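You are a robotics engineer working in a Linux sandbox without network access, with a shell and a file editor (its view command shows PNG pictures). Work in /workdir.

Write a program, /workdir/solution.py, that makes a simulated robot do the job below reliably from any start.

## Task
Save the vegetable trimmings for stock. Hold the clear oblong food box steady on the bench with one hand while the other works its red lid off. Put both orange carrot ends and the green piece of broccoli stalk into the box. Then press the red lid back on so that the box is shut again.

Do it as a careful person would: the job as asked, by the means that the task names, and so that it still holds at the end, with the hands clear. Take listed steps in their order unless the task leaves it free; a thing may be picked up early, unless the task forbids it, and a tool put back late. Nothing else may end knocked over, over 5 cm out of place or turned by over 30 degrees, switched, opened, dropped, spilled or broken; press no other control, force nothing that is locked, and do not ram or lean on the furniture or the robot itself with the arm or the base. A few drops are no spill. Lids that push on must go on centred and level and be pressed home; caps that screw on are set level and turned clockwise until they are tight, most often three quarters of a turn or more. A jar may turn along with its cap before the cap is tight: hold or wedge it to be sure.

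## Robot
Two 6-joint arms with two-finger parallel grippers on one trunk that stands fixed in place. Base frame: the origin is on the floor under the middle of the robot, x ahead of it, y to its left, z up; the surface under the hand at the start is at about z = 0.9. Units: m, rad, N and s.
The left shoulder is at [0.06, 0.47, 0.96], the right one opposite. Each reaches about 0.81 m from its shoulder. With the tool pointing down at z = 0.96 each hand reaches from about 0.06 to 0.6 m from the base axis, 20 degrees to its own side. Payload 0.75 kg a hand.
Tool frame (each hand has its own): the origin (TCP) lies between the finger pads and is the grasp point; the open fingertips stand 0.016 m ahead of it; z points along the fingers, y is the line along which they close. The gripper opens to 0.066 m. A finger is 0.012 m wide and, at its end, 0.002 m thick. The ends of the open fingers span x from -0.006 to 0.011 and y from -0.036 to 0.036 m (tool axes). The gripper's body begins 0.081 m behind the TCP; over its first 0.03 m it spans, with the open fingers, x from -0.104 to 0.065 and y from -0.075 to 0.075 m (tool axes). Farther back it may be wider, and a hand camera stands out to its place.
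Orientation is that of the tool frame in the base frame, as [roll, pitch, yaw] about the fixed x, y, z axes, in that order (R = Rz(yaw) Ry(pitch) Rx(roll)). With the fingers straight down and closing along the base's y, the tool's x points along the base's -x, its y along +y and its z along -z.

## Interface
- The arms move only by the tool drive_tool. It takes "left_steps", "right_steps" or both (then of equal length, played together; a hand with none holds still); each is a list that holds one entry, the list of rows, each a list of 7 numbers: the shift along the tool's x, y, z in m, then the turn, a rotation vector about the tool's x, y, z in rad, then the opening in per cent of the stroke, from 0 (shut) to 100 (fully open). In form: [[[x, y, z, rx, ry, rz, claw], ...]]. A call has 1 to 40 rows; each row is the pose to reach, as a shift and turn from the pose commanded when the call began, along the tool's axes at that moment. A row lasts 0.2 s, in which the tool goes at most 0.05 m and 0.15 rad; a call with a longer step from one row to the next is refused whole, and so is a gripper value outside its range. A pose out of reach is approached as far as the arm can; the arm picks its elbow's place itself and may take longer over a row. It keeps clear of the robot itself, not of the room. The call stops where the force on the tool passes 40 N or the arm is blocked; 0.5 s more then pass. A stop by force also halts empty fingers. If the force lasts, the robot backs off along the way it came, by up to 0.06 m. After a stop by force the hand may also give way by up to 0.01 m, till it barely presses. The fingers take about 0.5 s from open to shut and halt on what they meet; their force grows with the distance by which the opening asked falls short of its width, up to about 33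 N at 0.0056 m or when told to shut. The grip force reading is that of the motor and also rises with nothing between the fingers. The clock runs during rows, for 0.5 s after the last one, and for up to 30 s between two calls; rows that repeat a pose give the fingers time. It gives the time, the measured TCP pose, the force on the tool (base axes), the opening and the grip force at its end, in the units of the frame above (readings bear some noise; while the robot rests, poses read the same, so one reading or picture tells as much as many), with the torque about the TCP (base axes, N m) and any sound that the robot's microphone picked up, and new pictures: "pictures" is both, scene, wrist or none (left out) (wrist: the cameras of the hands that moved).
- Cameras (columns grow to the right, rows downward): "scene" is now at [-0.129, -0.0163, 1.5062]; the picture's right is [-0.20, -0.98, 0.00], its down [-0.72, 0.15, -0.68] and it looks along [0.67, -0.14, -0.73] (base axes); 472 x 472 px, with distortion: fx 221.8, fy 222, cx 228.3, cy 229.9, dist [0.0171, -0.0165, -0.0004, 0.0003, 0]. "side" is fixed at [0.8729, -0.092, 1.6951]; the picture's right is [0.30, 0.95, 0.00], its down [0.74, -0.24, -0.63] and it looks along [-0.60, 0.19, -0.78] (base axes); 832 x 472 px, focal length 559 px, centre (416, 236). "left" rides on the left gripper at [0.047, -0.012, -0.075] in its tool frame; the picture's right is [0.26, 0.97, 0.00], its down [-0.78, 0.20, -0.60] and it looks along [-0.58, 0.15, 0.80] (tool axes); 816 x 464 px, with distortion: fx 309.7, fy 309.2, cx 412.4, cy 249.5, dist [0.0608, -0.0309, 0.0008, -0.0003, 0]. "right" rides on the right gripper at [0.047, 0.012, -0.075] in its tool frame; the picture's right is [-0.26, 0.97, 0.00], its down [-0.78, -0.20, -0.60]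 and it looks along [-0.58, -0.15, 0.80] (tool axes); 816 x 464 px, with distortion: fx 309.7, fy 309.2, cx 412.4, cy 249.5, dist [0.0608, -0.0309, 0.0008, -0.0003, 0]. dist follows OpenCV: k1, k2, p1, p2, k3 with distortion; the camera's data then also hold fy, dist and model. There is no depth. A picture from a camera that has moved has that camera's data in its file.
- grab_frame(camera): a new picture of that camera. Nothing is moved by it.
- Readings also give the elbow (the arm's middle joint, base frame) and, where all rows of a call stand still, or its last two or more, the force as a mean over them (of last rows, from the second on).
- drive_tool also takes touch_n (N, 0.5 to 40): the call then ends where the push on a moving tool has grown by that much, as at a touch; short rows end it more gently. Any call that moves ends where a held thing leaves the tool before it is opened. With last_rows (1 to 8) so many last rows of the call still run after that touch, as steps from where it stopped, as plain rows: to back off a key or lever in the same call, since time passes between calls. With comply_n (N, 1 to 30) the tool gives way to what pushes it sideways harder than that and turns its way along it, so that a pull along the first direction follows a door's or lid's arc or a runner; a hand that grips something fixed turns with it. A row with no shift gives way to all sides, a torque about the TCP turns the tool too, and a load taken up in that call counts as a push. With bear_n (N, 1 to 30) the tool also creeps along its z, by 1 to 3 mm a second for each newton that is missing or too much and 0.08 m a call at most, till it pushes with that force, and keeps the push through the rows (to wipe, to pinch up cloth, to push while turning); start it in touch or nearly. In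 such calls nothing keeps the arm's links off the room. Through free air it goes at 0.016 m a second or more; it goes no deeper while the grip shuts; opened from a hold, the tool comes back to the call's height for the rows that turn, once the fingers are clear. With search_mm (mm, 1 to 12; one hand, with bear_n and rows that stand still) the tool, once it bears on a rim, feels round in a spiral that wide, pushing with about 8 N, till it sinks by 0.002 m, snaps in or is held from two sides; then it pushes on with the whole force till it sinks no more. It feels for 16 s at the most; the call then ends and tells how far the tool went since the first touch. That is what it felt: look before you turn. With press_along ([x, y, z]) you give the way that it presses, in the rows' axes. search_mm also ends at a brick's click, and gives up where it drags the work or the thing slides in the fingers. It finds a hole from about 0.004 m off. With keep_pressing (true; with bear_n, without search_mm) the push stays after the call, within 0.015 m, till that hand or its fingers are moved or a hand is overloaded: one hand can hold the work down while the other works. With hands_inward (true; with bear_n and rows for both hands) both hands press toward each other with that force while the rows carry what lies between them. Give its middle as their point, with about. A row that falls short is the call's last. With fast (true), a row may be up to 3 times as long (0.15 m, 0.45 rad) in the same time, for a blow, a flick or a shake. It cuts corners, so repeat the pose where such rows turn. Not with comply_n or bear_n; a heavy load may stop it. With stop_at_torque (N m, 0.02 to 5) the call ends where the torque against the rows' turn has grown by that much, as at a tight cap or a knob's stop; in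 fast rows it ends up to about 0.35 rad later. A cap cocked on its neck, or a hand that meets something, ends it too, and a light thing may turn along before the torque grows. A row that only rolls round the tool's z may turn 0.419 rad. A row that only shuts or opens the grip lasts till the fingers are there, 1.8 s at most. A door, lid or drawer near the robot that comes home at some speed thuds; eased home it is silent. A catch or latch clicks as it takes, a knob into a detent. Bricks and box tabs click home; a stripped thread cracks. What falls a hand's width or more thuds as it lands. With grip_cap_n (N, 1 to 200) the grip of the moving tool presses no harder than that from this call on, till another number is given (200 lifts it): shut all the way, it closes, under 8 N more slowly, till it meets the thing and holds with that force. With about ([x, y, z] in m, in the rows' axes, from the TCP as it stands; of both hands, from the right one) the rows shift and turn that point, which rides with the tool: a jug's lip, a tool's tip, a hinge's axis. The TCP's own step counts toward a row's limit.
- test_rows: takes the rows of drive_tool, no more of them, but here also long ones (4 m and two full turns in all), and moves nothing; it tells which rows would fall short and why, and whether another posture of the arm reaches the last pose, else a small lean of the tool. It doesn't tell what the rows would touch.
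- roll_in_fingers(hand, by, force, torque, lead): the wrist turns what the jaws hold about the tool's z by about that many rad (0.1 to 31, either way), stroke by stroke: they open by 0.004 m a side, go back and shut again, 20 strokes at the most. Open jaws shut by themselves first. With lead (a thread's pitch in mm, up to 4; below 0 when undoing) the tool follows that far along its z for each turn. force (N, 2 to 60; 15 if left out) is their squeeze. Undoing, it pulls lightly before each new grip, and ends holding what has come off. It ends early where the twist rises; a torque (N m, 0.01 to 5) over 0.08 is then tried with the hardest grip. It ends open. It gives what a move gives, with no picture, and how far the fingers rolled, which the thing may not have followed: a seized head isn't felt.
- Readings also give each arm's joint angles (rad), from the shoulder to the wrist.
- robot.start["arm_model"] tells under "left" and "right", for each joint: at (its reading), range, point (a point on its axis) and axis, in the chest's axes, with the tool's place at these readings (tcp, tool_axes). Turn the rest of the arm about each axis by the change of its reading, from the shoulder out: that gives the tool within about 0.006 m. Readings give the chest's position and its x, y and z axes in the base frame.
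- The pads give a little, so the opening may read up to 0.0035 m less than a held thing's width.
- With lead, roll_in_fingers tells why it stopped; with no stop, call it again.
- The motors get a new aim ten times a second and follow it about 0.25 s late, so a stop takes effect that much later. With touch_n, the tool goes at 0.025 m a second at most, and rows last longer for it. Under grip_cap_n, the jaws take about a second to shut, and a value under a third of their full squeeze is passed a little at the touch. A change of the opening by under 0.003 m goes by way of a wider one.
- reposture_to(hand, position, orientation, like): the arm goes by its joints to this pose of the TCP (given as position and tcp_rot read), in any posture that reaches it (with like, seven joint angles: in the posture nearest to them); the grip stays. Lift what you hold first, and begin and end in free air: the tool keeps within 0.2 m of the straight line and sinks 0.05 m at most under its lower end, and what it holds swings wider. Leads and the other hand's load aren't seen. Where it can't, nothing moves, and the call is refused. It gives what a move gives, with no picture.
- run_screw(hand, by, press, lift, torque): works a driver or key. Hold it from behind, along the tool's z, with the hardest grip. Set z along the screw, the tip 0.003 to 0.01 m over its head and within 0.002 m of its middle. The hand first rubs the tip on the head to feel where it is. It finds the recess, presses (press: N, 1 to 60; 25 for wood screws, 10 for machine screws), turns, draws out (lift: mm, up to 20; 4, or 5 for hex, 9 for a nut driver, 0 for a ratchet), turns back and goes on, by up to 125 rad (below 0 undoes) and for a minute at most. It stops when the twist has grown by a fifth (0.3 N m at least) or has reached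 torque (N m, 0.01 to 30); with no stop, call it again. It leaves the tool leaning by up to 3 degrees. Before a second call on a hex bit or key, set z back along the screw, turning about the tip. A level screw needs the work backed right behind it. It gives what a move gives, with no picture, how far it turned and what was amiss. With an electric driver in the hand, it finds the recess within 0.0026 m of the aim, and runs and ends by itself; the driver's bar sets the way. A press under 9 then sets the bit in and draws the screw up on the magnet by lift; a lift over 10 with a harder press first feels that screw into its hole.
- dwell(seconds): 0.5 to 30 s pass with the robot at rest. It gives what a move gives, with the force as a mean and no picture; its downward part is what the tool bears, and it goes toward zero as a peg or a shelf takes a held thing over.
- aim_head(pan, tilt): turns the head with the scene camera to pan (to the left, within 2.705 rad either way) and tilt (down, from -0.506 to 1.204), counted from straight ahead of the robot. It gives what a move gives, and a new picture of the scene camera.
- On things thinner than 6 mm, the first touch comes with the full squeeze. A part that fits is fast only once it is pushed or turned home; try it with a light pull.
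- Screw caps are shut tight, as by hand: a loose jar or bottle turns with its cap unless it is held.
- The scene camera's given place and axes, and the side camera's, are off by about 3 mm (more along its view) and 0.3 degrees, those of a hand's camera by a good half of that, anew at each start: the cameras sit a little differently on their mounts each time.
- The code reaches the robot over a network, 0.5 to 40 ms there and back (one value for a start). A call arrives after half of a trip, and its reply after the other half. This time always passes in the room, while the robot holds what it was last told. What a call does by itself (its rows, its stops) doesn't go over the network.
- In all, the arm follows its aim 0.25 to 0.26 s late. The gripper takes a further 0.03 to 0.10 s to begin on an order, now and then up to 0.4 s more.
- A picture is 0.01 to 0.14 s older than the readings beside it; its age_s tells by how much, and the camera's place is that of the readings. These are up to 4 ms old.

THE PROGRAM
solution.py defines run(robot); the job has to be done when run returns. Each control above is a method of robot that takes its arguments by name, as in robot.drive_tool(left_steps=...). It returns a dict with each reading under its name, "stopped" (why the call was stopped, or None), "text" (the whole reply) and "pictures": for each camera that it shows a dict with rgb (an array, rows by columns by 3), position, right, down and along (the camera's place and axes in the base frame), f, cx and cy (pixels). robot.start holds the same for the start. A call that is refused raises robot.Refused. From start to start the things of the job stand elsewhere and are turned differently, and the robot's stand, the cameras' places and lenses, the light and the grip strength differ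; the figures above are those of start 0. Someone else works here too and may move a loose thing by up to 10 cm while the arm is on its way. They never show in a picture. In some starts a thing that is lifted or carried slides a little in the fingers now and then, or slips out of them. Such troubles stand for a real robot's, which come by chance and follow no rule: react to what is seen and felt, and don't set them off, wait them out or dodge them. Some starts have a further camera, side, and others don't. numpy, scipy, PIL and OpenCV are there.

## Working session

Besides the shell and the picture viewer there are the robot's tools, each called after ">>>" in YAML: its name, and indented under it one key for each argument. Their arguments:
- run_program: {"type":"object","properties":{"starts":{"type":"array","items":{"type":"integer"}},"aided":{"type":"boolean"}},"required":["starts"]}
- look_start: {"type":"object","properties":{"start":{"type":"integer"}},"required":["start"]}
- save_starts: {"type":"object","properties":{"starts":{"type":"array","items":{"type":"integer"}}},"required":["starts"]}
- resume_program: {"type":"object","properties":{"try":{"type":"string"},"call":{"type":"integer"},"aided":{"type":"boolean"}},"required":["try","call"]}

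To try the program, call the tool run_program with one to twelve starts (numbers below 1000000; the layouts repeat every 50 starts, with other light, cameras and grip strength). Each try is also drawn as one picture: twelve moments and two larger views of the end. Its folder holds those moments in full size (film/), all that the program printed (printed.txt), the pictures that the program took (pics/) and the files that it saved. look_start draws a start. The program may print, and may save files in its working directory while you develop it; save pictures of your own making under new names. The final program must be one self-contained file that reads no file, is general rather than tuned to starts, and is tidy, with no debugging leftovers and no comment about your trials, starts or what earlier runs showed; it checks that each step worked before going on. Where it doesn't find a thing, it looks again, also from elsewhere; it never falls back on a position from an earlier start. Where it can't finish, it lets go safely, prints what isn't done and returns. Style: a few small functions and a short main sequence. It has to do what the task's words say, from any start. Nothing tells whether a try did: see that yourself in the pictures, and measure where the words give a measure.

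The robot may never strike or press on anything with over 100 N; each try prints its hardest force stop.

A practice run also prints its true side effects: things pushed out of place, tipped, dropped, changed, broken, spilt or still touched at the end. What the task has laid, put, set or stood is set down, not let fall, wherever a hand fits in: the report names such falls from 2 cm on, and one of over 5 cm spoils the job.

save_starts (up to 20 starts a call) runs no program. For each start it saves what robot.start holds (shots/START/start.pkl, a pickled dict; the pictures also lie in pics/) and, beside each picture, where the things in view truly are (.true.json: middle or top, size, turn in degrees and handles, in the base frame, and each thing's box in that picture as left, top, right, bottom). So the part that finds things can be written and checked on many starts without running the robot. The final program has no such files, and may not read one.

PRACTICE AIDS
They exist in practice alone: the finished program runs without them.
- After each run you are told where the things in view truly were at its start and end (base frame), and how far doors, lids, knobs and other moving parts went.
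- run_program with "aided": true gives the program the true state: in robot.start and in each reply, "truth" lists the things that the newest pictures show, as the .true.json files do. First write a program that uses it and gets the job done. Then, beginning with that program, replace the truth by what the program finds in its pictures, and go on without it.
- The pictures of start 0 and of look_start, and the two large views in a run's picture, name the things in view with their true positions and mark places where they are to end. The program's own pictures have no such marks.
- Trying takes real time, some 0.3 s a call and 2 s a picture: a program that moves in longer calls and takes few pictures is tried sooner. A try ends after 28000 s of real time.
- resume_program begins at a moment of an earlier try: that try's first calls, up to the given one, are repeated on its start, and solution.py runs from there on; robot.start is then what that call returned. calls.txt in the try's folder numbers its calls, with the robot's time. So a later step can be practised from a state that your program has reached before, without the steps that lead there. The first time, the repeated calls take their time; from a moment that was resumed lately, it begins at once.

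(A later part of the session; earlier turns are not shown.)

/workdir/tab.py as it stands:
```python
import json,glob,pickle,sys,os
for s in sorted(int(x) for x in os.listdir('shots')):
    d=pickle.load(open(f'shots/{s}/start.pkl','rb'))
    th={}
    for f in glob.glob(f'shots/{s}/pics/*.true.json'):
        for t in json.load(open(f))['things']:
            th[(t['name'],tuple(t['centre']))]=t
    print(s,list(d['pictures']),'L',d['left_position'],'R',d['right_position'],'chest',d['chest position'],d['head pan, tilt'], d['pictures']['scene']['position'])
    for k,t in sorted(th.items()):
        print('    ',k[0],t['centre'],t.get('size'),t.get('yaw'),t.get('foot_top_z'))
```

View /workdir/v/a.png

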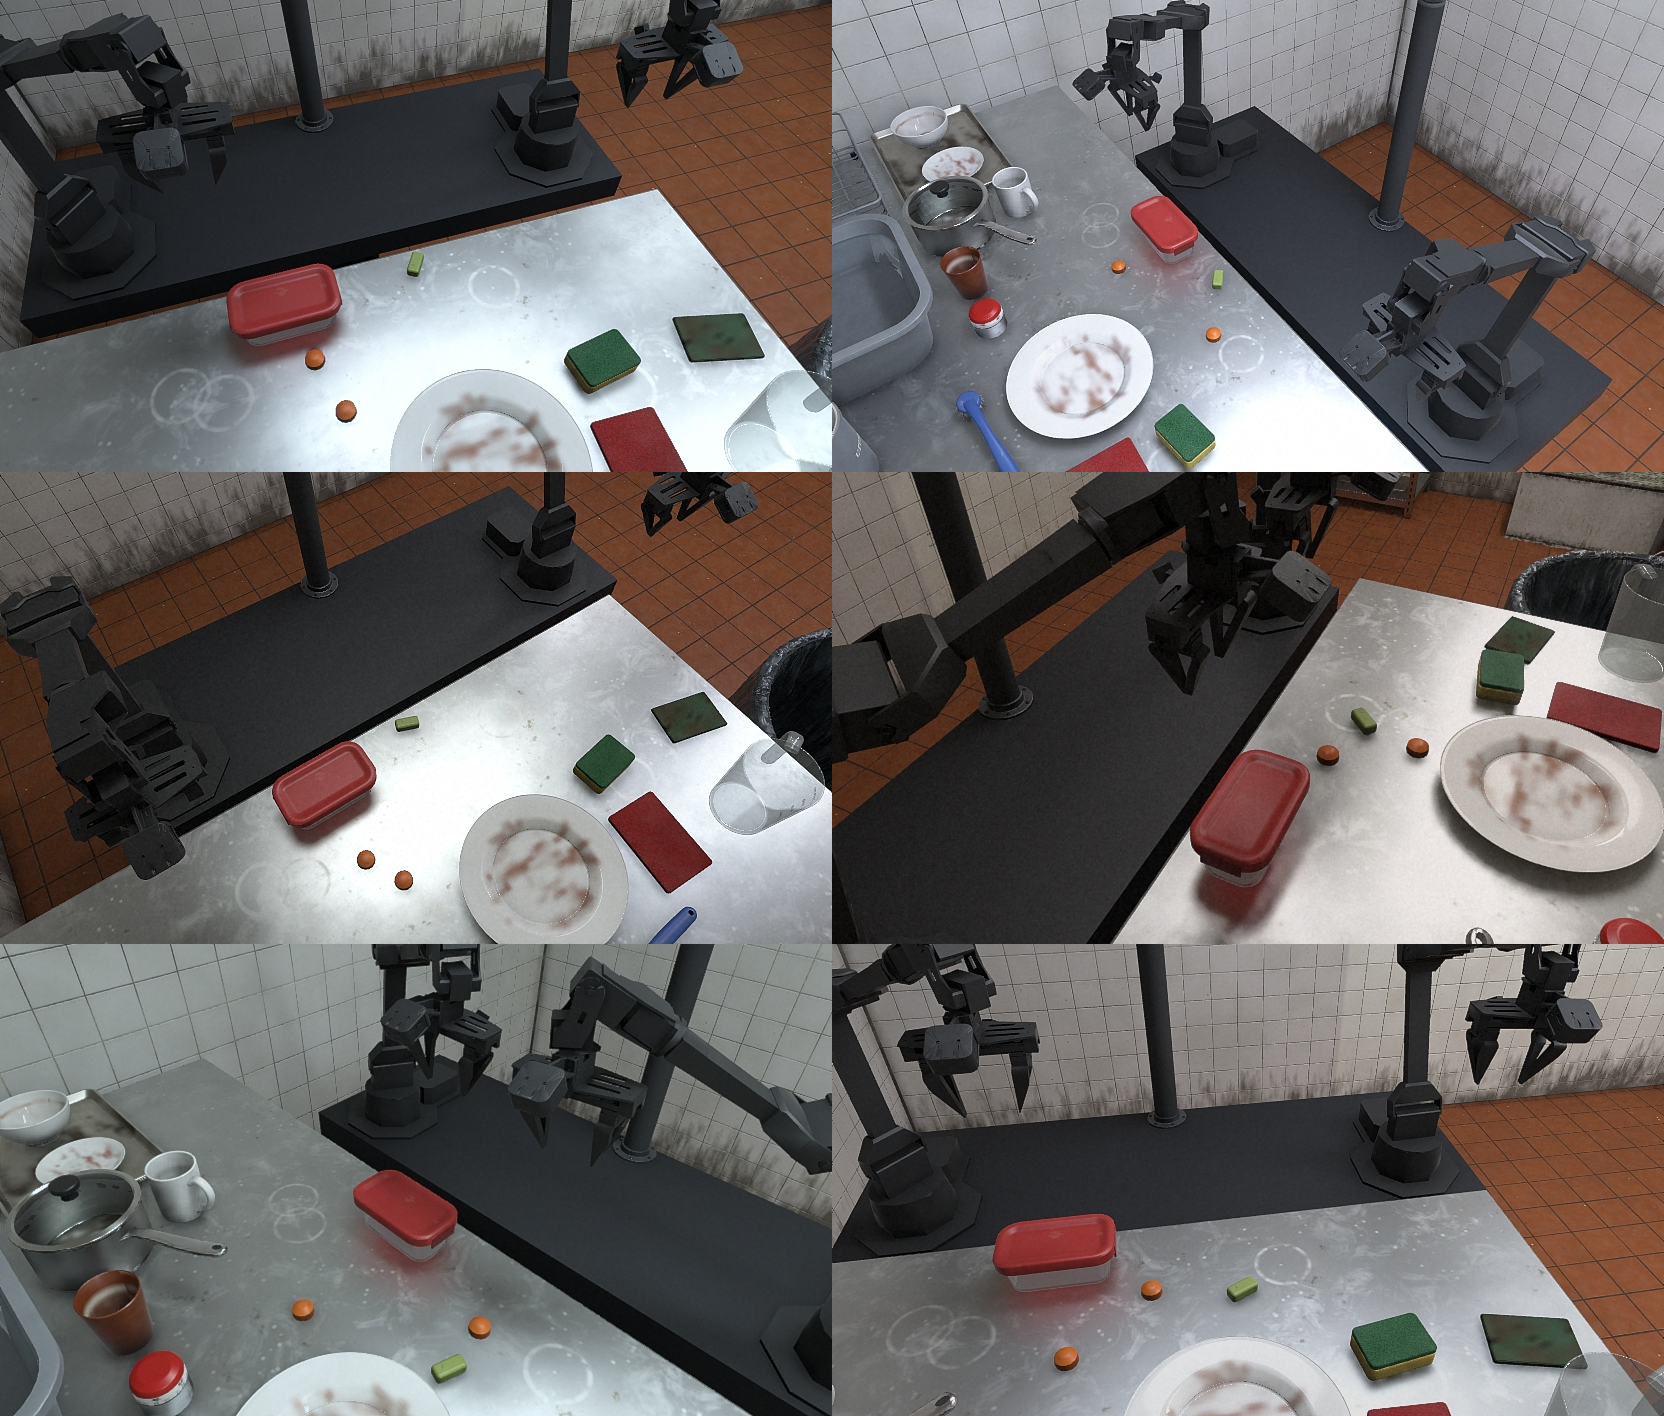

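View /workdir/v/b.png

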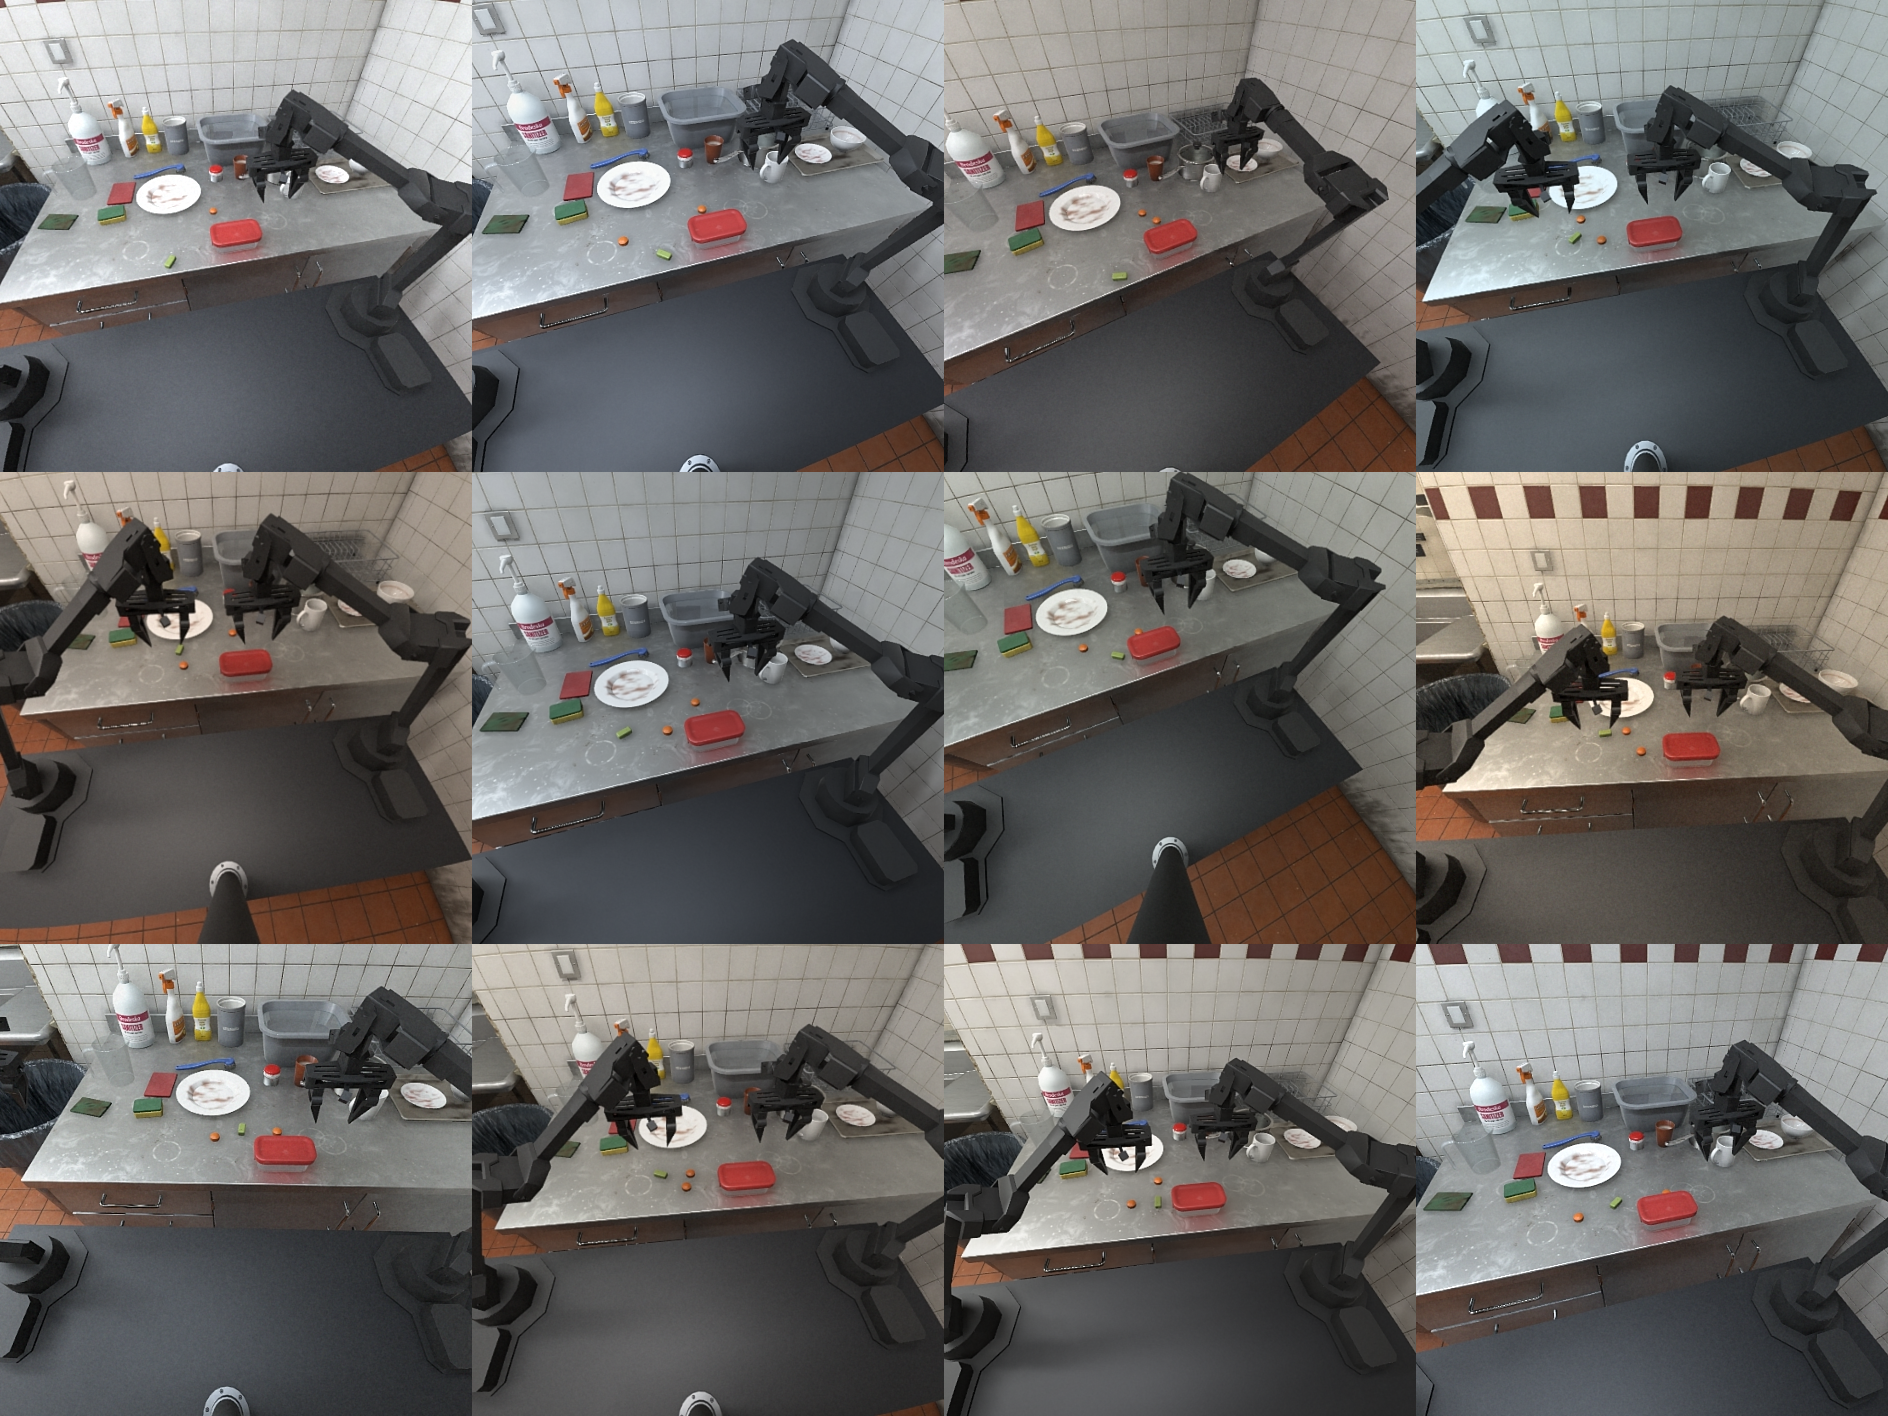

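```bash
cd /workdir; python3 tab.py | sed -n '/^20 /,$p' | grep -E "^[0-9]|box|carrot|brocc" ; python3 -c "
import cv2,numpy as np,json
out=[]
for s in range(20):
    t=json.load(open(f'shots/{s}/pics/000_side.true.json'))
    b=[x for x in t['things'] if x['name']=='lid']
    if not b or 'box' not in b[0]: continue
    l,tp,r,bt=b[0]['box']; cx,cy=(l+r)//2,(tp+bt)//2+8
    im=cv2.imread(f'shots/{s}/pics/000_side.png'); im=cv2.copyMakeBorder(im,100,100,100,100,0)
    c=im[cy+100-65:cy+100+65,cx+100-80:cx+100+80]
    out.append(cv2.resize(c,None,fx=3,fy=3,interpolation=cv2.INTER_CUBIC))
cv2.imwrite('v/a.png',np.vstack([np.hstack(out[i:i+4]) for i in (0,4,8,12)]))
"
```

```text
20 ['scene', 'right', 'left', 'side'] L [0.3004, 0.4705, 1.1575] R [0.2958, -0.1943, 1.1482] chest [-0.0001, -0.0002, 0.96] [-0.019, 0.707] [-0.1223 -0.0016  1.5155]
     broccoli stalk [0.383, 0.161, 0.909] [0.045, 0.022, 0.018] -160.0 [0.9, 0.918]
     carrot end [0.391, 0.017, 0.908] [0.032, 0.032, 0.017] 112.0 [0.9, 0.917]
     carrot end [0.447, -0.168, 0.908] [0.032, 0.032, 0.017] 124.0 [0.9, 0.917]
     food box [0.31, -0.117, 0.93] [0.162, 0.09, 0.061] -90.0 [0.9, 0.961]
21 ['scene', 'right', 'left', 'side'] L [0.279, 0.0816, 1.1465] R [0.3091, -0.1736, 1.1477] chest [0.0001, -0.0002, 0.9599] [-0.206, 1.012] [-0.1395 -0.0141  1.492 ]
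     broccoli stalk [0.419, 0.132, 0.909] [0.045, 0.022, 0.018] 45.0 [0.9, 0.918]
     carrot end [0.354, 0.111, 0.908] [0.032, 0.032, 0.017] 27.0 [0.9, 0.917]
     carrot end [0.414, -0.161, 0.908] [0.032, 0.032, 0.017] 22.0 [0.9, 0.917]
     food box [0.31, -0.129, 0.93] [0.162, 0.09, 0.061] -90.0 [0.9, 0.961]
22 ['scene', 'right', 'left', 'side'] L [0.3005, 0.4699, 1.1577] R [0.283, -0.2134, 1.1479] chest [0.0001, -0.0, 0.96] [-0.393, 0.843] [-0.1344 -0.03    1.5044]
     broccoli stalk [0.271, 0.048, 0.909] [0.045, 0.022, 0.018] -125.0 [0.9, 0.918]
     carrot end [0.4, -0.019, 0.908] [0.032, 0.032, 0.017] 118.0 [0.9, 0.917]
     carrot end [0.498, -0.132, 0.908] [0.032, 0.032, 0.017] 149.0 [0.9, 0.917]
     food box [0.31, -0.181, 0.93] [0.162, 0.09, 0.061] -90.0 [0.9, 0.961]
23 ['scene', 'right', 'left', 'side'] L [0.3007, 0.4701, 1.1702] R [0.3196, -0.4815, 1.1729] chest [-0.0002, -0.0, 0.9602] [-0.525, 0.853] [-0.1395 -0.0392  1.5035]
     broccoli stalk [0.309, -0.042, 0.909] [0.045, 0.022, 0.018] -148.0 [0.9, 0.918]
     carrot end [0.33, -0.109, 0.908] [0.032, 0.032, 0.017] 4.0 [0.9, 0.917]
     carrot end [0.408, -0.157, 0.908] [0.032, 0.032, 0.017] -157.0 [0.9, 0.917]
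     food box [0.31, -0.257, 0.93] [0.162, 0.09, 0.061] -90.0 [0.9, 0.961]
24 ['scene', 'right', 'left', 'side'] L [0.3001, 0.4698, 1.1591] R [0.3067, -0.2855, 1.1482] chest [-0.0, 0.0, 0.9601] [-0.033, 0.702] [-0.1221 -0.0028  1.516 ]
     broccoli stalk [0.268, -0.012, 0.909] [0.045, 0.022, 0.018] -111.0 [0.9, 0.918]
     carrot end [0.353, 0.066, 0.908] [0.032, 0.032, 0.017] 15.0 [0.9, 0.917]
     carrot end [0.487, -0.201, 0.908] [0.032, 0.032, 0.017] 24.0 [0.9, 0.917]
     food box [0.31, -0.198, 0.93] [0.162, 0.09, 0.061] -90.0 [0.9, 0.961]
25 ['scene', 'right', 'left', 'side'] L [0.3005, 0.4703, 1.1585] R [0.2702, -0.2298, 1.1485] chest [-0.0001, -0.0, 0.96] [0.079, 1.011] [-0.1383  0.0053  1.492 ]
     broccoli stalk [0.305, 0.099, 0.909] [0.045, 0.022, 0.018] -56.0 [0.9, 0.918]
     carrot end [0.397, 0.003, 0.908] [0.032, 0.032, 0.017] -139.0 [0.9, 0.917]
     carrot end [0.446, -0.196, 0.908] [0.032, 0.032, 0.017] -52.0 [0.9, 0.917]
     food box [0.31, -0.138, 0.93] [0.162, 0.09, 0.061] -90.0 [0.9, 0.961]
26 ['scene', 'right', 'left', 'side'] L [0.3002, 0.4705, 1.158] R [0.3012, -0.2904, 1.1483] chest [-0.0001, -0.0001, 0.96] [-0.454, 0.73] [-0.1317 -0.0367  1.5138]
     broccoli stalk [0.458, -0.103, 0.909] [0.045, 0.022, 0.018] 91.0 [0.9, 0.918]
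     carrot end [0.456, 0.016, 0.908] [0.032, 0.032, 0.017] 109.0 [0.9, 0.917]
     carrot end [0.522, -0.14, 0.908] [0.032, 0.032, 0.017] 30.0 [0.9, 0.917]
     food box [0.31, -0.169, 0.93] [0.162, 0.09, 0.061] -90.0 [0.9, 0.961]
27 ['scene', 'right', 'left', 'side'] L [0.3002, 0.4704, 1.1583] R [0.2869, -0.3044, 1.1993] chest [-0.0, -0.0002, 0.9599] [-0.297, 1.0] [-0.1404 -0.0204  1.4928]
     broccoli stalk [0.277, 0.004, 0.909] [0.045, 0.022, 0.018] -35.0 [0.9, 0.918]
     carrot end [0.334, -0.081, 0.908] [0.032, 0.032, 0.017] -127.0 [0.9, 0.917]
     carrot end [0.427, -0.169, 0.908] [0.032, 0.032, 0.017] 69.0 [0.9, 0.917]
     food box [0.31, -0.2, 0.93] [0.162, 0.09, 0.061] -90.0 [0.9, 0.961]
28 ['scene', 'right', 'left', 'side'] L [0.3006, 0.4695, 1.1582] R [0.2902, -0.302, 1.1481] chest [0.0001, -0.0001, 0.96] [-0.386, 0.883] [-0.1362 -0.0287  1.5012]
     broccoli stalk [0.252, -0.051, 0.909] [0.045, 0.022, 0.018] 27.0 [0.9, 0.918]
     carrot end [0.32, 0.036, 0.908] [0.032, 0.032, 0.017] -31.0 [0.9, 0.917]
     carrot end [0.357, -0.053, 0.908] [0.032, 0.032, 0.017] 108.0 [0.9, 0.917]
     food box [0.31, -0.197, 0.93] [0.162, 0.09, 0.061] -90.0 [0.9, 0.961]
29 ['scene', 'right', 'left', 'side'] L [0.2745, 0.0944, 1.1469] R [0.2965, -0.1941, 1.1471] chest [0.0, -0.0, 0.96] [0.037, 0.915] [-0.1323  0.0028  1.499 ]
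     broccoli stalk [0.385, 0.155, 0.909] [0.045, 0.022, 0.018] -114.0 [0.9, 0.918]
     carrot end [0.444, -0.13, 0.908] [0.032, 0.032, 0.017] -150.0 [0.9, 0.917]
     carrot end [0.448, 0.094, 0.908] [0.032, 0.032, 0.017] -178.0 [0.9, 0.917]
     food box [0.36, -0.139, 0.93] [0.162, 0.09, 0.061] -90.0 [0.9, 0.961]
30 ['scene', 'right', 'left', 'side'] L [0.3006, 0.4697, 1.1741] R [0.3011, -0.1872, 1.1755] chest [-0.0001, 0.0001, 0.9601] [-0.243, 0.831] [-0.1301 -0.0189  1.5053]
     broccoli stalk [0.273, 0.072, 0.909] [0.045, 0.022, 0.018] 71.0 [0.9, 0.918]
     carrot end [0.402, 0.057, 0.908] [0.032, 0.032, 0.017] -48.0 [0.9, 0.917]
     carrot end [0.406, -0.059, 0.908] [0.032, 0.032, 0.017] 127.0 [0.9, 0.917]
     food box [0.31, -0.186, 0.93] [0.162, 0.09, 0.061] -90.0 [0.9, 0.961]
31 ['scene', 'right', 'left', 'side'] L [0.3005, 0.4697, 1.158] R [0.2967, -0.1935, 1.147] chest [0.0001, 0.0001, 0.96] [-0.049, 0.691] [-0.1218 -0.0041  1.5169]
     broccoli stalk [0.347, 0.134, 0.909] [0.045, 0.022, 0.018] 86.0 [0.9, 0.918]
     carrot end [0.51, 0.052, 0.908] [0.032, 0.032, 0.017] 178.0 [0.9, 0.917]
     carrot end [0.593, -0.16, 0.908] [0.032, 0.032, 0.017] 15.0 [0.9, 0.917]
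     food box [0.36, -0.154, 0.93] [0.162, 0.09, 0.061] -90.0 [0.9, 0.961]
32 ['scene', 'right', 'left', 'side'] L [0.3002, 0.4706, 1.1578] R [0.2773, -0.2212, 1.1481] chest [0.0001, -0.0001, 0.9602] [-0.161, 0.908] [-0.1329 -0.012   1.4995]
     broccoli stalk [0.259, 0.054, 0.909] [0.045, 0.022, 0.018] -124.0 [0.9, 0.918]
     carrot end [0.309, -0.019, 0.908] [0.032, 0.032, 0.017] -49.0 [0.9, 0.917]
     carrot end [0.494, -0.122, 0.908] [0.032, 0.032, 0.017] 102.0 [0.9, 0.917]
     food box [0.31, -0.175, 0.93] [0.162, 0.09, 0.061] -90.0 [0.9, 0.961]
33 ['scene', 'right', 'left', 'side'] L [0.3, 0.47, 1.1576] R [0.2986, -0.1921, 1.1469] chest [0.0001, 0.0, 0.9601] [-0.148, 0.841] [-0.1292 -0.0116  1.5046]
     broccoli stalk [0.472, 0.142, 0.909] [0.045, 0.022, 0.018] -101.0 [0.9, 0.918]
     carrot end [0.357, 0.004, 0.908] [0.032, 0.032, 0.017] -6.0 [0.9, 0.917]
     carrot end [0.501, -0.097, 0.908] [0.032, 0.032, 0.017] 77.0 [0.9, 0.917]
     food box [0.36, -0.137, 0.93] [0.162, 0.09, 0.061] -90.0 [0.9, 0.961]
34 ['scene', 'right', 'left', 'side'] L [0.3005, 0.4698, 1.1583] R [0.3119, -0.2793, 1.1484] chest [-0.0, -0.0, 0.9599] [-0.262, 1.038] [-0.1421 -0.0173  1.4901]
     broccoli stalk [0.401, 0.064, 0.909] [0.045, 0.022, 0.018] -51.0 [0.9, 0.918]
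     carrot end [0.458, -0.03, 0.908] [0.032, 0.032, 0.017] 45.0 [0.9, 0.917]
     carrot end [0.467, -0.157, 0.908] [0.032, 0.032, 0.017] -99.0 [0.9, 0.917]
     food box [0.36, -0.195, 0.93] [0.162, 0.09, 0.061] -90.0 [0.9, 0.961]
```

View /workdir/v/a.png

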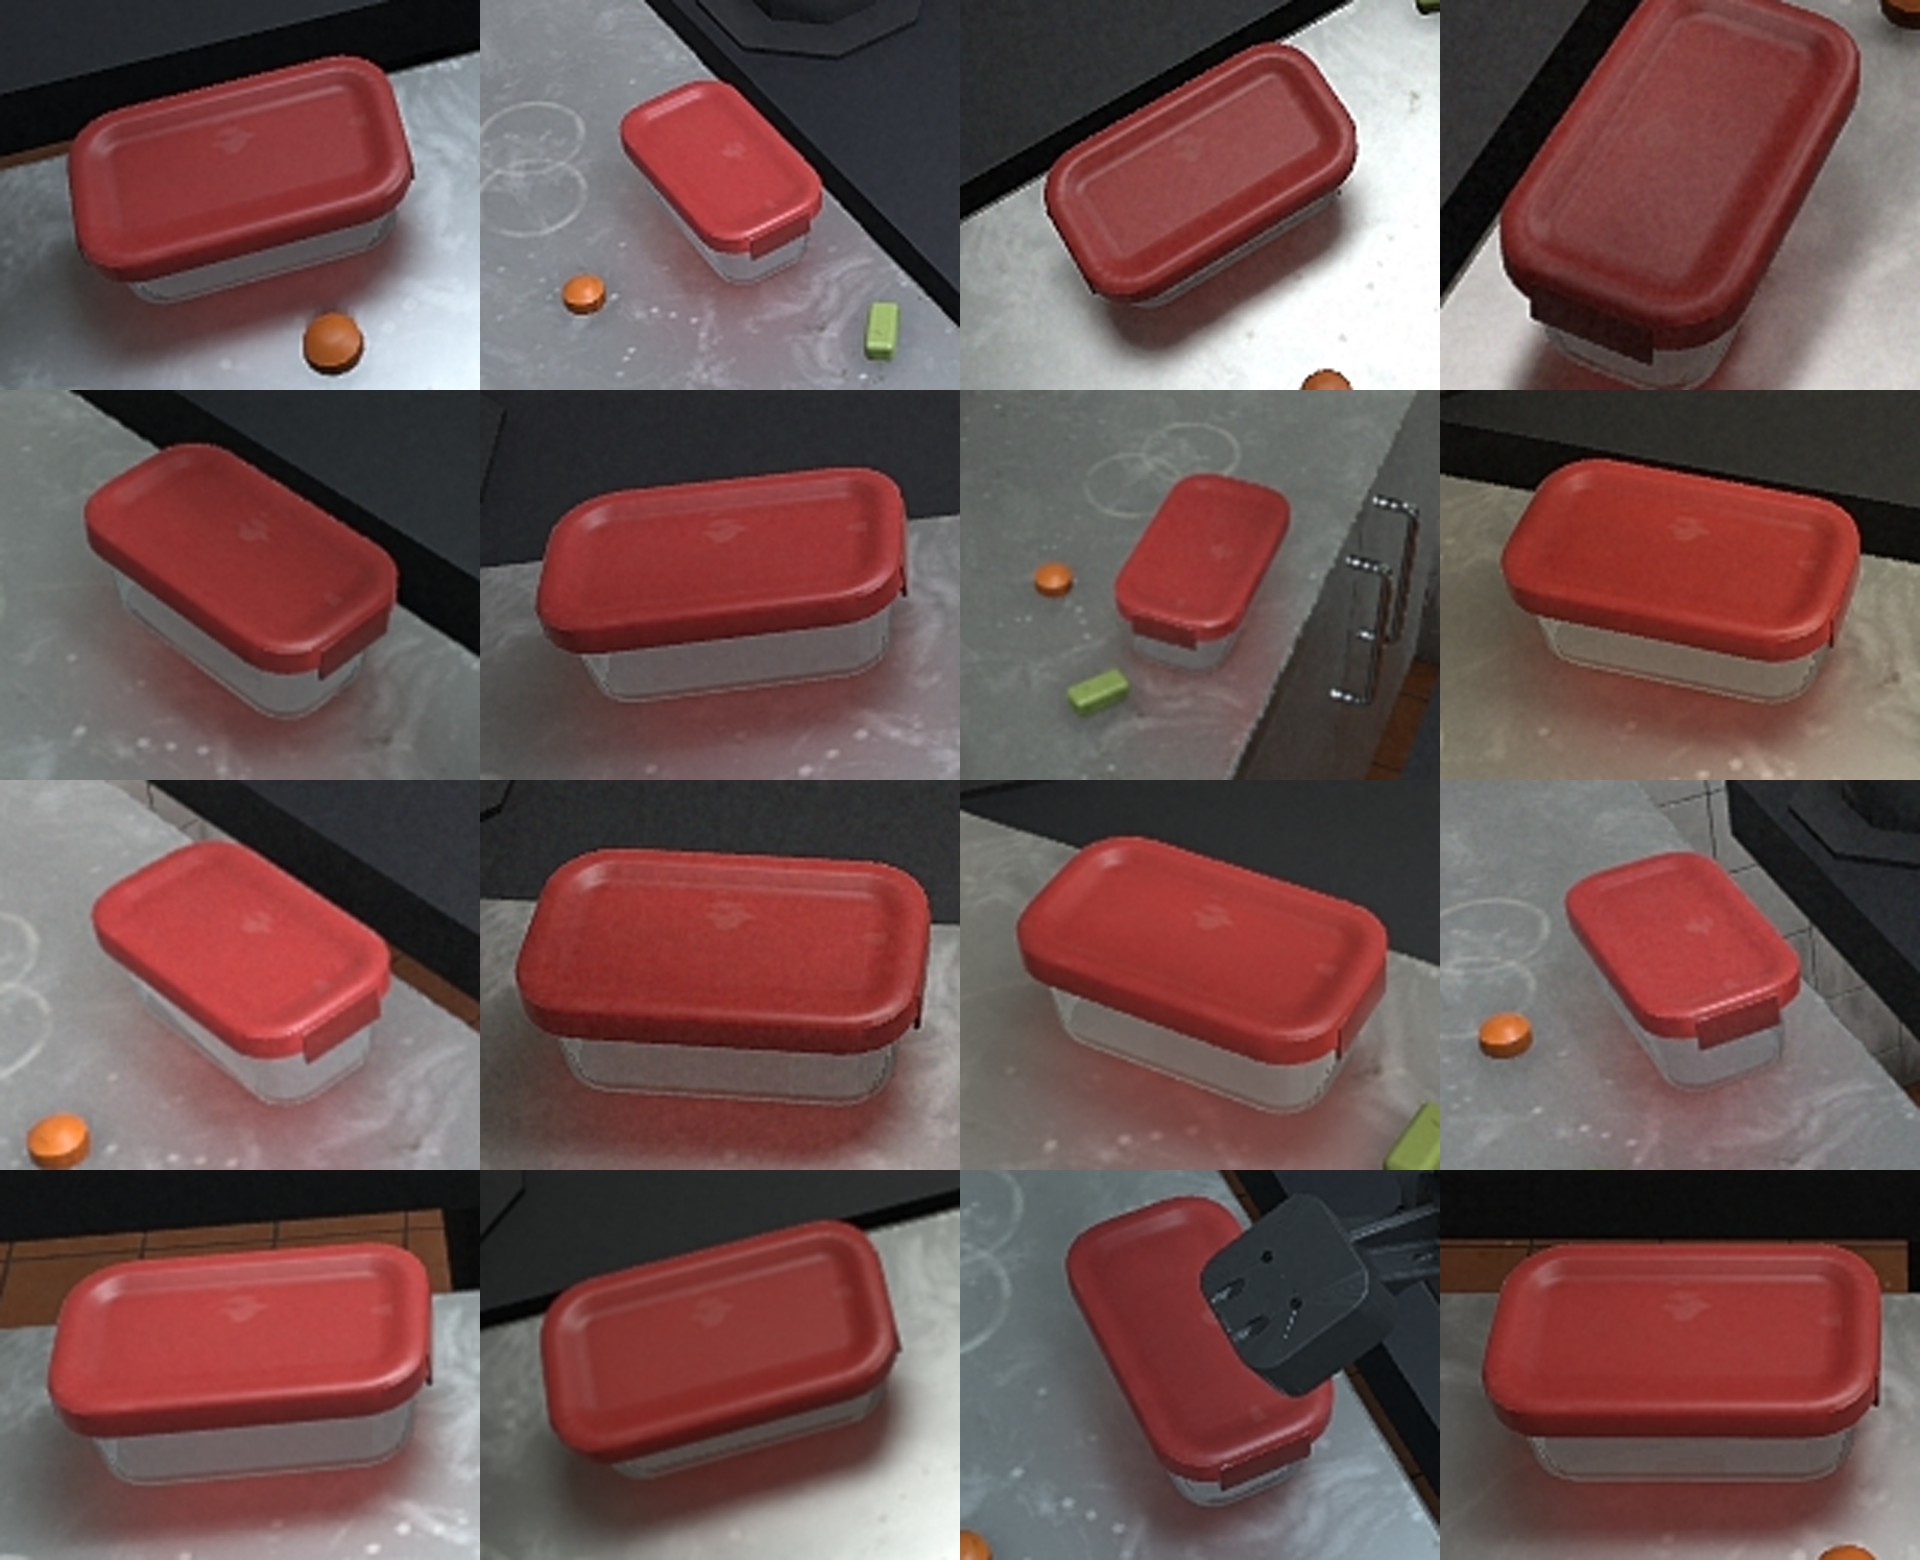

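```bash
cd /workdir; mkdir -p dev; cat > dev/lib.py <<'E'
import numpy as np, cv2, pickle
from scipy.spatial.transform import Rotation as Rot
np.set_printoptions(precision=4, suppress=True, linewidth=160)
def unit(v):
    v=np.asarray(v,float); return v/np.linalg.norm(v)
def frame(z,y):
    z=unit(z); y=np.asarray(y,float); y=unit(y-z*(y@z)); return np.column_stack([np.cross(y,z),y,z])
def aim(az,el,roll=0):
    """fingers point toward azimuth az, el below the horizon (deg); camera underneath"""
    a,e=np.radians(az),np.radians(el)
    R=frame([np.cos(a)*np.cos(e),np.sin(a)*np.cos(e),-np.sin(e)],[-np.sin(a),np.cos(a),0])
    return R@Rot.from_euler('z',roll,degrees=True).as_matrix()
class Bot:
    def __init__(s,robot):
        s.r=robot; s.last=robot.start; s.cmd={}; s.grip={}; s.n=0; s.log=[]
        for h in('left','right'):
            s.cmd[h]=s.pose(h); s.grip[h]=100.
    def pose(s,h):
        return np.array(s.last[h+'_position'],float),Rot.from_euler('xyz',s.last[h+'_tcp_rot']).as_matrix()
    def rows(s,h,p,R,g,n):
        p0,R0=s.cmd[h]; d=R0.T@(p-p0); w=Rot.from_matrix(R0.T@R).as_rotvec()
        return [[*map(float,d*(i+1)/n),*map(float,w*(i+1)/n),float(g)] for i in range(n)]
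    def move(s,h,p=None,R=None,g=None,step=0.04,turn=0.13,hold=1,tag='',**kw):
        p0,R0=s.cmd[h]
        p=p0 if p is None else np.array(p,float); R=R0 if R is None else R
        if g is not None: s.grip[h]=g
        n=int(max(1,np.ceil(np.linalg.norm(p-p0)/step),np.ceil(Rot.from_matrix(R0.T@R).magnitude()/turn)))
        rows=s.rows(h,p,R,s.grip[h],n); rows+= [rows[-1]]*hold
        s.last=s.r.drive_tool(**{h+'_steps':[rows]},**kw); s.cmd[h]=(p,R)
        s.show(h,tag); return s.last
    def show(s,h,tag=''):
        s.n+=1
        p,R=s.pose(h); pc,Rc=s.cmd[h]; L=s.last
        print(f"[{s.n}] {tag} {h} t={L['time']:.1f} p={p} err={(p-pc)*1000} rot={np.degrees(Rot.from_matrix(R@Rc.T).as_rotvec()).round(1)} F={L[h+'_ft_force']} M={L[h+'_moment']} w={L[h+'_grip_width']} gf={L[h+'_grip_force']} stop={L['stopped']} {L.get('sound','')}")
        s.log.append({k:v for k,v in L.items()})
    def grab(s,c):
        r=s.r.grab_frame(camera=c); s.n+=1; s.log.append(dict(r)); return r
    def save(s):
        pickle.dump(s.log,open('log.pkl','wb'))
def thing(rep,name):
    T=rep['truth']
    if isinstance(T,dict): T=T['things']
    return [t for t in T if t['name']==name]
E
cat > dev/e1.py <<'E'
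def run(robot):
    b=Bot(robot)
    print(robot.start.keys()); print(robot.start['truth'])
    c=np.array(thing(robot.start,'lid')[0]['centre'])
    h='right'
    r=b.move(h,[c[0],c[1]-0.16,1.10],aim(90,80),pictures='both',tag='over'); print(r['text']); print(r.keys())
    r=b.move(h,[c[0],c[1]-0.16,1.02],aim(90,55),pictures='wrist',tag='a')
    r=b.move(h,[c[0],c[1]-0.15,0.96],aim(90,45),pictures='wrist',tag='b')
    r=b.move(h,[c[0],c[1]-0.13,0.935],aim(90,45),pictures='both',tag='c'); print(r['text'])
    b.grab('side')
    r=b.move(h,[c[0],c[1]-0.16,1.08],aim(90,60),tag='up')
    r=b.move(h,[c[0]-0.02,c[1],1.08],aim(0,90),pictures='wrist',tag='top')
    r=b.move(h,[c[0]-0.02,c[1],1.02],aim(0,90),pictures='wrist',tag='top')
    r=b.move(h,[c[0]-0.11,c[1],1.02],aim(10,70),pictures='wrist',tag='front')
    r=b.move(h,[c[0]-0.11,c[1],0.96],aim(10,60),pictures='wrist',tag='front')
    b.save()
E
cat > mk.sh <<'E'
#!/bin/bash
cat dev/lib.py "$@" > solution.py
E
chmod +x mk.sh; ./mk.sh dev/e1.py
```

```text
(no output)
```

>>> run_program:
  starts: [0]
  aided: true

```text
start 0: the program ran to its end; ended at 16 s after 10 calls; force stops 0; side effects: none; picture: runs/003_start0/film.png
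truly, at the start (base frame, m): food box middle [0.36, -0.142, 0.93], turned -90.0 degrees; carrot end middle [0.446, -0.118, 0.908], turned -151.0 degrees; broccoli stalk middle [0.321, 0.084, 0.909], turned -32.0 degrees; carrot end middle [0.54, -0.091, 0.908], turned 0.0 degrees; lid middle [0.36, -0.142, 0.959], turned -90.0 degrees; worn scouring pad middle [0.6, 0.5, 0.905]; sponge middle [0.585, 0.298, 0.916]; coffee mug middle [0.58, -0.431, 0.947], turned 110.0 degrees
truly, at the end (base frame, m): food box middle [0.36, -0.142, 0.93], turned -90.0 degrees; carrot end middle [0.446, -0.118, 0.908], turned -151.0 degrees; broccoli stalk middle [0.321, 0.084, 0.909], turned -32.0 degrees; carrot end middle [0.54, -0.091, 0.908], turned 0.0 degrees; lid middle [0.36, -0.142, 0.959], turned -90.0 degrees; worn scouring pad middle [0.6, 0.5, 0.905]; sponge middle [0.585, 0.298, 0.916]
truly, parts that move: dial turns from 0 (shut) to 355 (open) degrees: 0 at the start, 0 to 0 on the way, 0 at the end; left cupboard door turns from 0 (shut) to 95 (open) degrees: 0 at the start, 0 to 0 on the way, 0 at the end
6, 0.82]
dict_keys(['stopped', 'text', 'time', 'left_position', 'left_tcp_rot', 'left_ft_force', 'left_moment', 'left_grip_width', 'left_grip_force', 'left_joint angles', 'left_elbow', 'right_position', 'right_tcp_rot', 'right_ft_force', 'right_moment', 'right_grip_width', 'right_grip_force', 'right_joint angles', 'right_elbow', "right joints allow a turn about the tool's z of", 'chest position', 'chest axes', 'head pan, tilt', 'truth', 'pictures'])
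[2] a right t=4.9 p=[ 0.3618 -0.3036  1.0181] err=[ 1.8 -1.6 -1.9] rot=[0.  0.8 0.5] F=[10.2, 1.9, 3.6] M=[-0.14, 0.26, 0.18] w=0.066 gf=0.1 stop=None 
[3] b right t=6.1 p=[ 0.3608 -0.2918  0.9646] err=[0.8 0.2 4.6] rot=[ 0.1 -0.4  0.2] F=[1.1, -0.1, 6.1] M=[-0.03, 0.21, 0.23] w=0.066 gf=0.2 stop=None 
[4] c right t=7.0 p=[ 0.3618 -0.273   0.9416] err=[ 1.8 -1.   6.6] rot=[ 0.3 -0.4  0.2] F=[1.4, -0.6, 6.8] M=[0.02, 0.21, 0.28] w=0.066 gf=0.0 stop=None 
time: 7.0
left_position: [0.3008, 0.4698, 1.1648]
left_tcp_rot: [-3.141, -0.007, -3.14]
left_ft_force: [-1.2, 0.3, -1.2]
left_moment: [0.11, -0.14, 0.05]
left_grip_width: 0.066
left_grip_force: 0.2
left_joint angles: [0.0, -0.326, 0.0, 1.553, 0.0, 1.923, 0.002]
left_elbow: [0.0201, 0.4698, 1.2631]
right_position: [0.3618, -0.273, 0.9416]
right_tcp_rot: [-3.131, 0.79, -1.56]
right_ft_force: [1.4, -0.6, 6.8]
right_moment: [0.02, 0.21, 0.28]
right_grip_width: 0.066
right_grip_force: 0.0
right_joint angles: [0.182, 0.014, 0.0, 2.187, 0.958, 1.023, -1.958]
right_elbow: [0.123, -0.4589, 1.259]
right joints allow a turn about the tool's z of: [4.887, -1.047]
chest position: [-0.0002, -0.0, 0.96]
chest axes: [[1.0, 0.0, 0.0], [0.0, 1.0, 0.0], [0.0, 0.0, 1.0]]
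head pan, tilt: [-0.206, 0.82]
[6] up right t=8.6 p=[ 0.3621 -0.3051  1.071 ] err=[ 2.1 -3.1 -9. ] rot=[ 0.1  1.6 -0.2] F=[0.6, -0.3, -8.3] M=[0.14, -0.26, -0.12] w=0.066 gf=0.1 stop=None 
[7] top right t=12.0 p=[ 0.3404 -0.1447  1.0808] err=[ 0.4 -2.7  0.8] rot=[ 0.2 -0.1  0.2] F=[-10.8, -13.7, -10.1] M=[0.21, -0.21, 0.06] w=0.066 gf=0.1 stop=None 
[8] top right t=13.2 p=[ 0.3417 -0.141   1.0236] err=[1.7 1.  3.6] rot=[ 0.3 -0.2  0.3] F=[2.7, 3.2, 5.3] M=[-0.16, 0.26, 0.03] w=0.066 gf=0.0 stop=None 
[9] front right t=14.5 p=[ 0.251  -0.1384  1.0156] err=[ 1.   3.6 -4.4] rot=[-1.2  0.8 -0.1] F=[6.5, 13.8, 3.0] M=[-0.24, 0.23, -0.1] w=0.066 gf=0.1 stop=None 
[10] front right t=15.7 p=[ 0.2498 -0.1407  0.9647] err=[-0.2  1.3  4.7] rot=[ 0.4 -0.  -0.2] F=[1.9, 2.6, 5.1] M=[-0.18, 0.1, -0.15] w=0.066 gf=0.1 stop=None
```

```bash
cd /workdir; ls -R runs/003_start0 | head -70; cat runs/003_start0/calls.txt | cut -c1-200; head -c 2500 runs/003_start0/printed.txt
```

```text
runs/003_start0:
calls.txt
film
film.png
log.pkl
pics
printed.txt
solution.py

runs/003_start0/film:
00_0s.png
01_0s.png
02_3s.png
03_3s.png
04_3s.png
05_7s.png
06_7s.png
07_13s.png
08_13s.png
09_13s.png
10_16s.png
11_16s.png

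runs/003_start0/pics:
000_left.json
000_left.png
000_right.json
000_right.png
000_scene.json
000_scene.png
000_side.json
000_side.png
001_right.json
001_right.png
001_scene.json
001_scene.png
002_right.json
002_right.png
003_right.json
003_right.png
004_right.json
004_right.png
004_scene.json
004_scene.png
005_side.json
005_side.png
007_right.json
007_right.png
008_right.json
008_right.png
010_right.json
010_right.png
011_right.json
011_right.png
1 3.4 s drive_tool
2 4.9 s drive_tool
3 6.1 s drive_tool
4 7.0 s drive_tool
5 7.0 s grab_frame
6 8.6 s drive_tool
7 12.0 s drive_tool
8 13.2 s drive_tool
9 14.5 s drive_tool
10 15.7 s drive_tool
dict_keys(['stopped', 'text', 'time', 'left_position', 'left_tcp_rot', 'left_ft_force', 'left_moment', 'left_grip_width', 'left_grip_force', 'left_joint angles', 'left_elbow', 'right_position', 'right_tcp_rot', 'right_ft_force', 'right_moment', 'right_grip_width', 'right_grip_force', 'right_joint angles', 'right_elbow', 'chest position', 'chest axes', 'head pan, tilt', 'truth', 'pictures', 'arm_model'])
[{'name': 'food box', 'centre': [0.36, -0.142, 0.93], 'size': [0.162, 0.09, 0.061], 'yaw': -90.0, 'tilt': 0, 'foot_top_z': [0.9, 0.961]}, {'name': 'carrot end', 'centre': [0.446, -0.118, 0.908], 'size': [0.032, 0.032, 0.017], 'yaw': -151.0, 'tilt': 0, 'foot_top_z': [0.9, 0.917]}, {'name': 'broccoli stalk', 'centre': [0.321, 0.084, 0.909], 'size': [0.045, 0.022, 0.018], 'yaw': -32.0, 'tilt': 0, 'foot_top_z': [0.9, 0.918]}, {'name': 'carrot end', 'centre': [0.54, -0.091, 0.908], 'size': [0.032, 0.032, 0.017], 'yaw': 0.0, 'tilt': 0, 'foot_top_z': [0.9, 0.917]}, {'name': 'lid', 'centre': [0.36, -0.142, 0.959], 'size': [0.17, 0.098, 0.017], 'yaw': -90.0, 'tilt': 0, 'foot_top_z': [0.951, 0.968]}, {'name': 'worn scouring pad', 'centre': [0.6, 0.5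, 0.905], 'corners': [[0.652, 0.547, 0.904], [0.577, 0.566, 0.904], [0.549, 0.452, 0.904], [0.623, 0.434, 0.905]], 'top_z': 0.909}, {'name': 'sponge', 'centre': [0.585, 0.298, 0.916], 'corners': [[0.621, 0.258, 0.903], [0.608, 0.346, 0.903], [0.549, 0.338, 0.917], [0.562, 0.249, 0.929]], 'top_z': 0.932}, {'name': 'coffee mug', 'centre': [0.58, -0.431, 0.947], 'size': [0.116, 0.078, 0.095], 'yaw': 110.0, 'tilt': 0, 'foot_top_z': [0.9, 0.995], 'handles': [[0.561, -0.381, 0.955]]}]
[1] over right t=3.4 p=[ 0.3586 -0.3013  1.1042] err=[-1.4  0.7  4.2] rot=[ 0.3 -0.3 -0.2] F=[-1.3, -0.4, 4.3] M=[-0.19, 0.12, -0.02] w=0.066 gf=0.1 stop=None 
time: 3.4
left_position: [0.3009, 0.4697, 1.1647]
left_tcp_rot: [-3.141, -0.007, -3.14]
left_ft_force: [-1.7, -1.0, -2.2]
left_moment: [0.07, -0.23, 0.05]
left_grip_width: 0.066
left_grip_force: 0.0
left_joint angles: [0.002, -0.328, 0.0, 1.553, 0.0, 1.923, 0.002]
left_elbow: [0.0201, 0.4698, 1.2631]
right_position: [0.3586, -0.3013, 1.1042]
right_tcp_rot: [-3.136, 0.18, -1.573]
right_ft_force: [-1.3, -0.4, 4.3]
right_moment: [-0.19, 0.12, -0.02]
right_grip_width: 0.066
right_grip_force: 0.1
right_joint angles: [0.421, -0.105, 0.0, 1.553, 0.161, 1.613, -1.134]
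right_elbow: [0.086, -0.4588, 1.265]
right joints allow a turn about the tool's z of: [4.189, -1.92]
chest position: [-0.0002, -0.0, 
```

```bash
cd /workdir; cat > mont.py <<'E'
import sys,cv2,numpy as np
# mont.py out cols scale files...
out,cols,sc=sys.argv[1],int(sys.argv[2]),float(sys.argv[3])
ims=[]
for f in sys.argv[4:]:
    im=cv2.imread(f); im=cv2.resize(im,None,fx=sc,fy=sc,interpolation=cv2.INTER_AREA if sc<1 else cv2.INTER_CUBIC)
    cv2.putText(im,f.split('/')[-1],(4,14),0,0.45,(0,255,255),1); ims.append(im)
H=max(i.shape[0] for i in ims); W=max(i.shape[1] for i in ims)
ims=[cv2.copyMakeBorder(i,0,H-i.shape[0],0,W-i.shape[1],0) for i in ims]
while len(ims)%cols: ims.append(np.zeros_like(ims[0]))
cv2.imwrite(out,np.vstack([np.hstack(ims[i:i+cols]) for i in range(0,len(ims),cols)]))
E
cd runs/003_start0/pics; python3 ../../../mont.py ../../../v/a.png 2 1 00[1-4]_right.png 005_side.png 008_right.png 010_right.png 011_right.png
```

```text
(no output)
```

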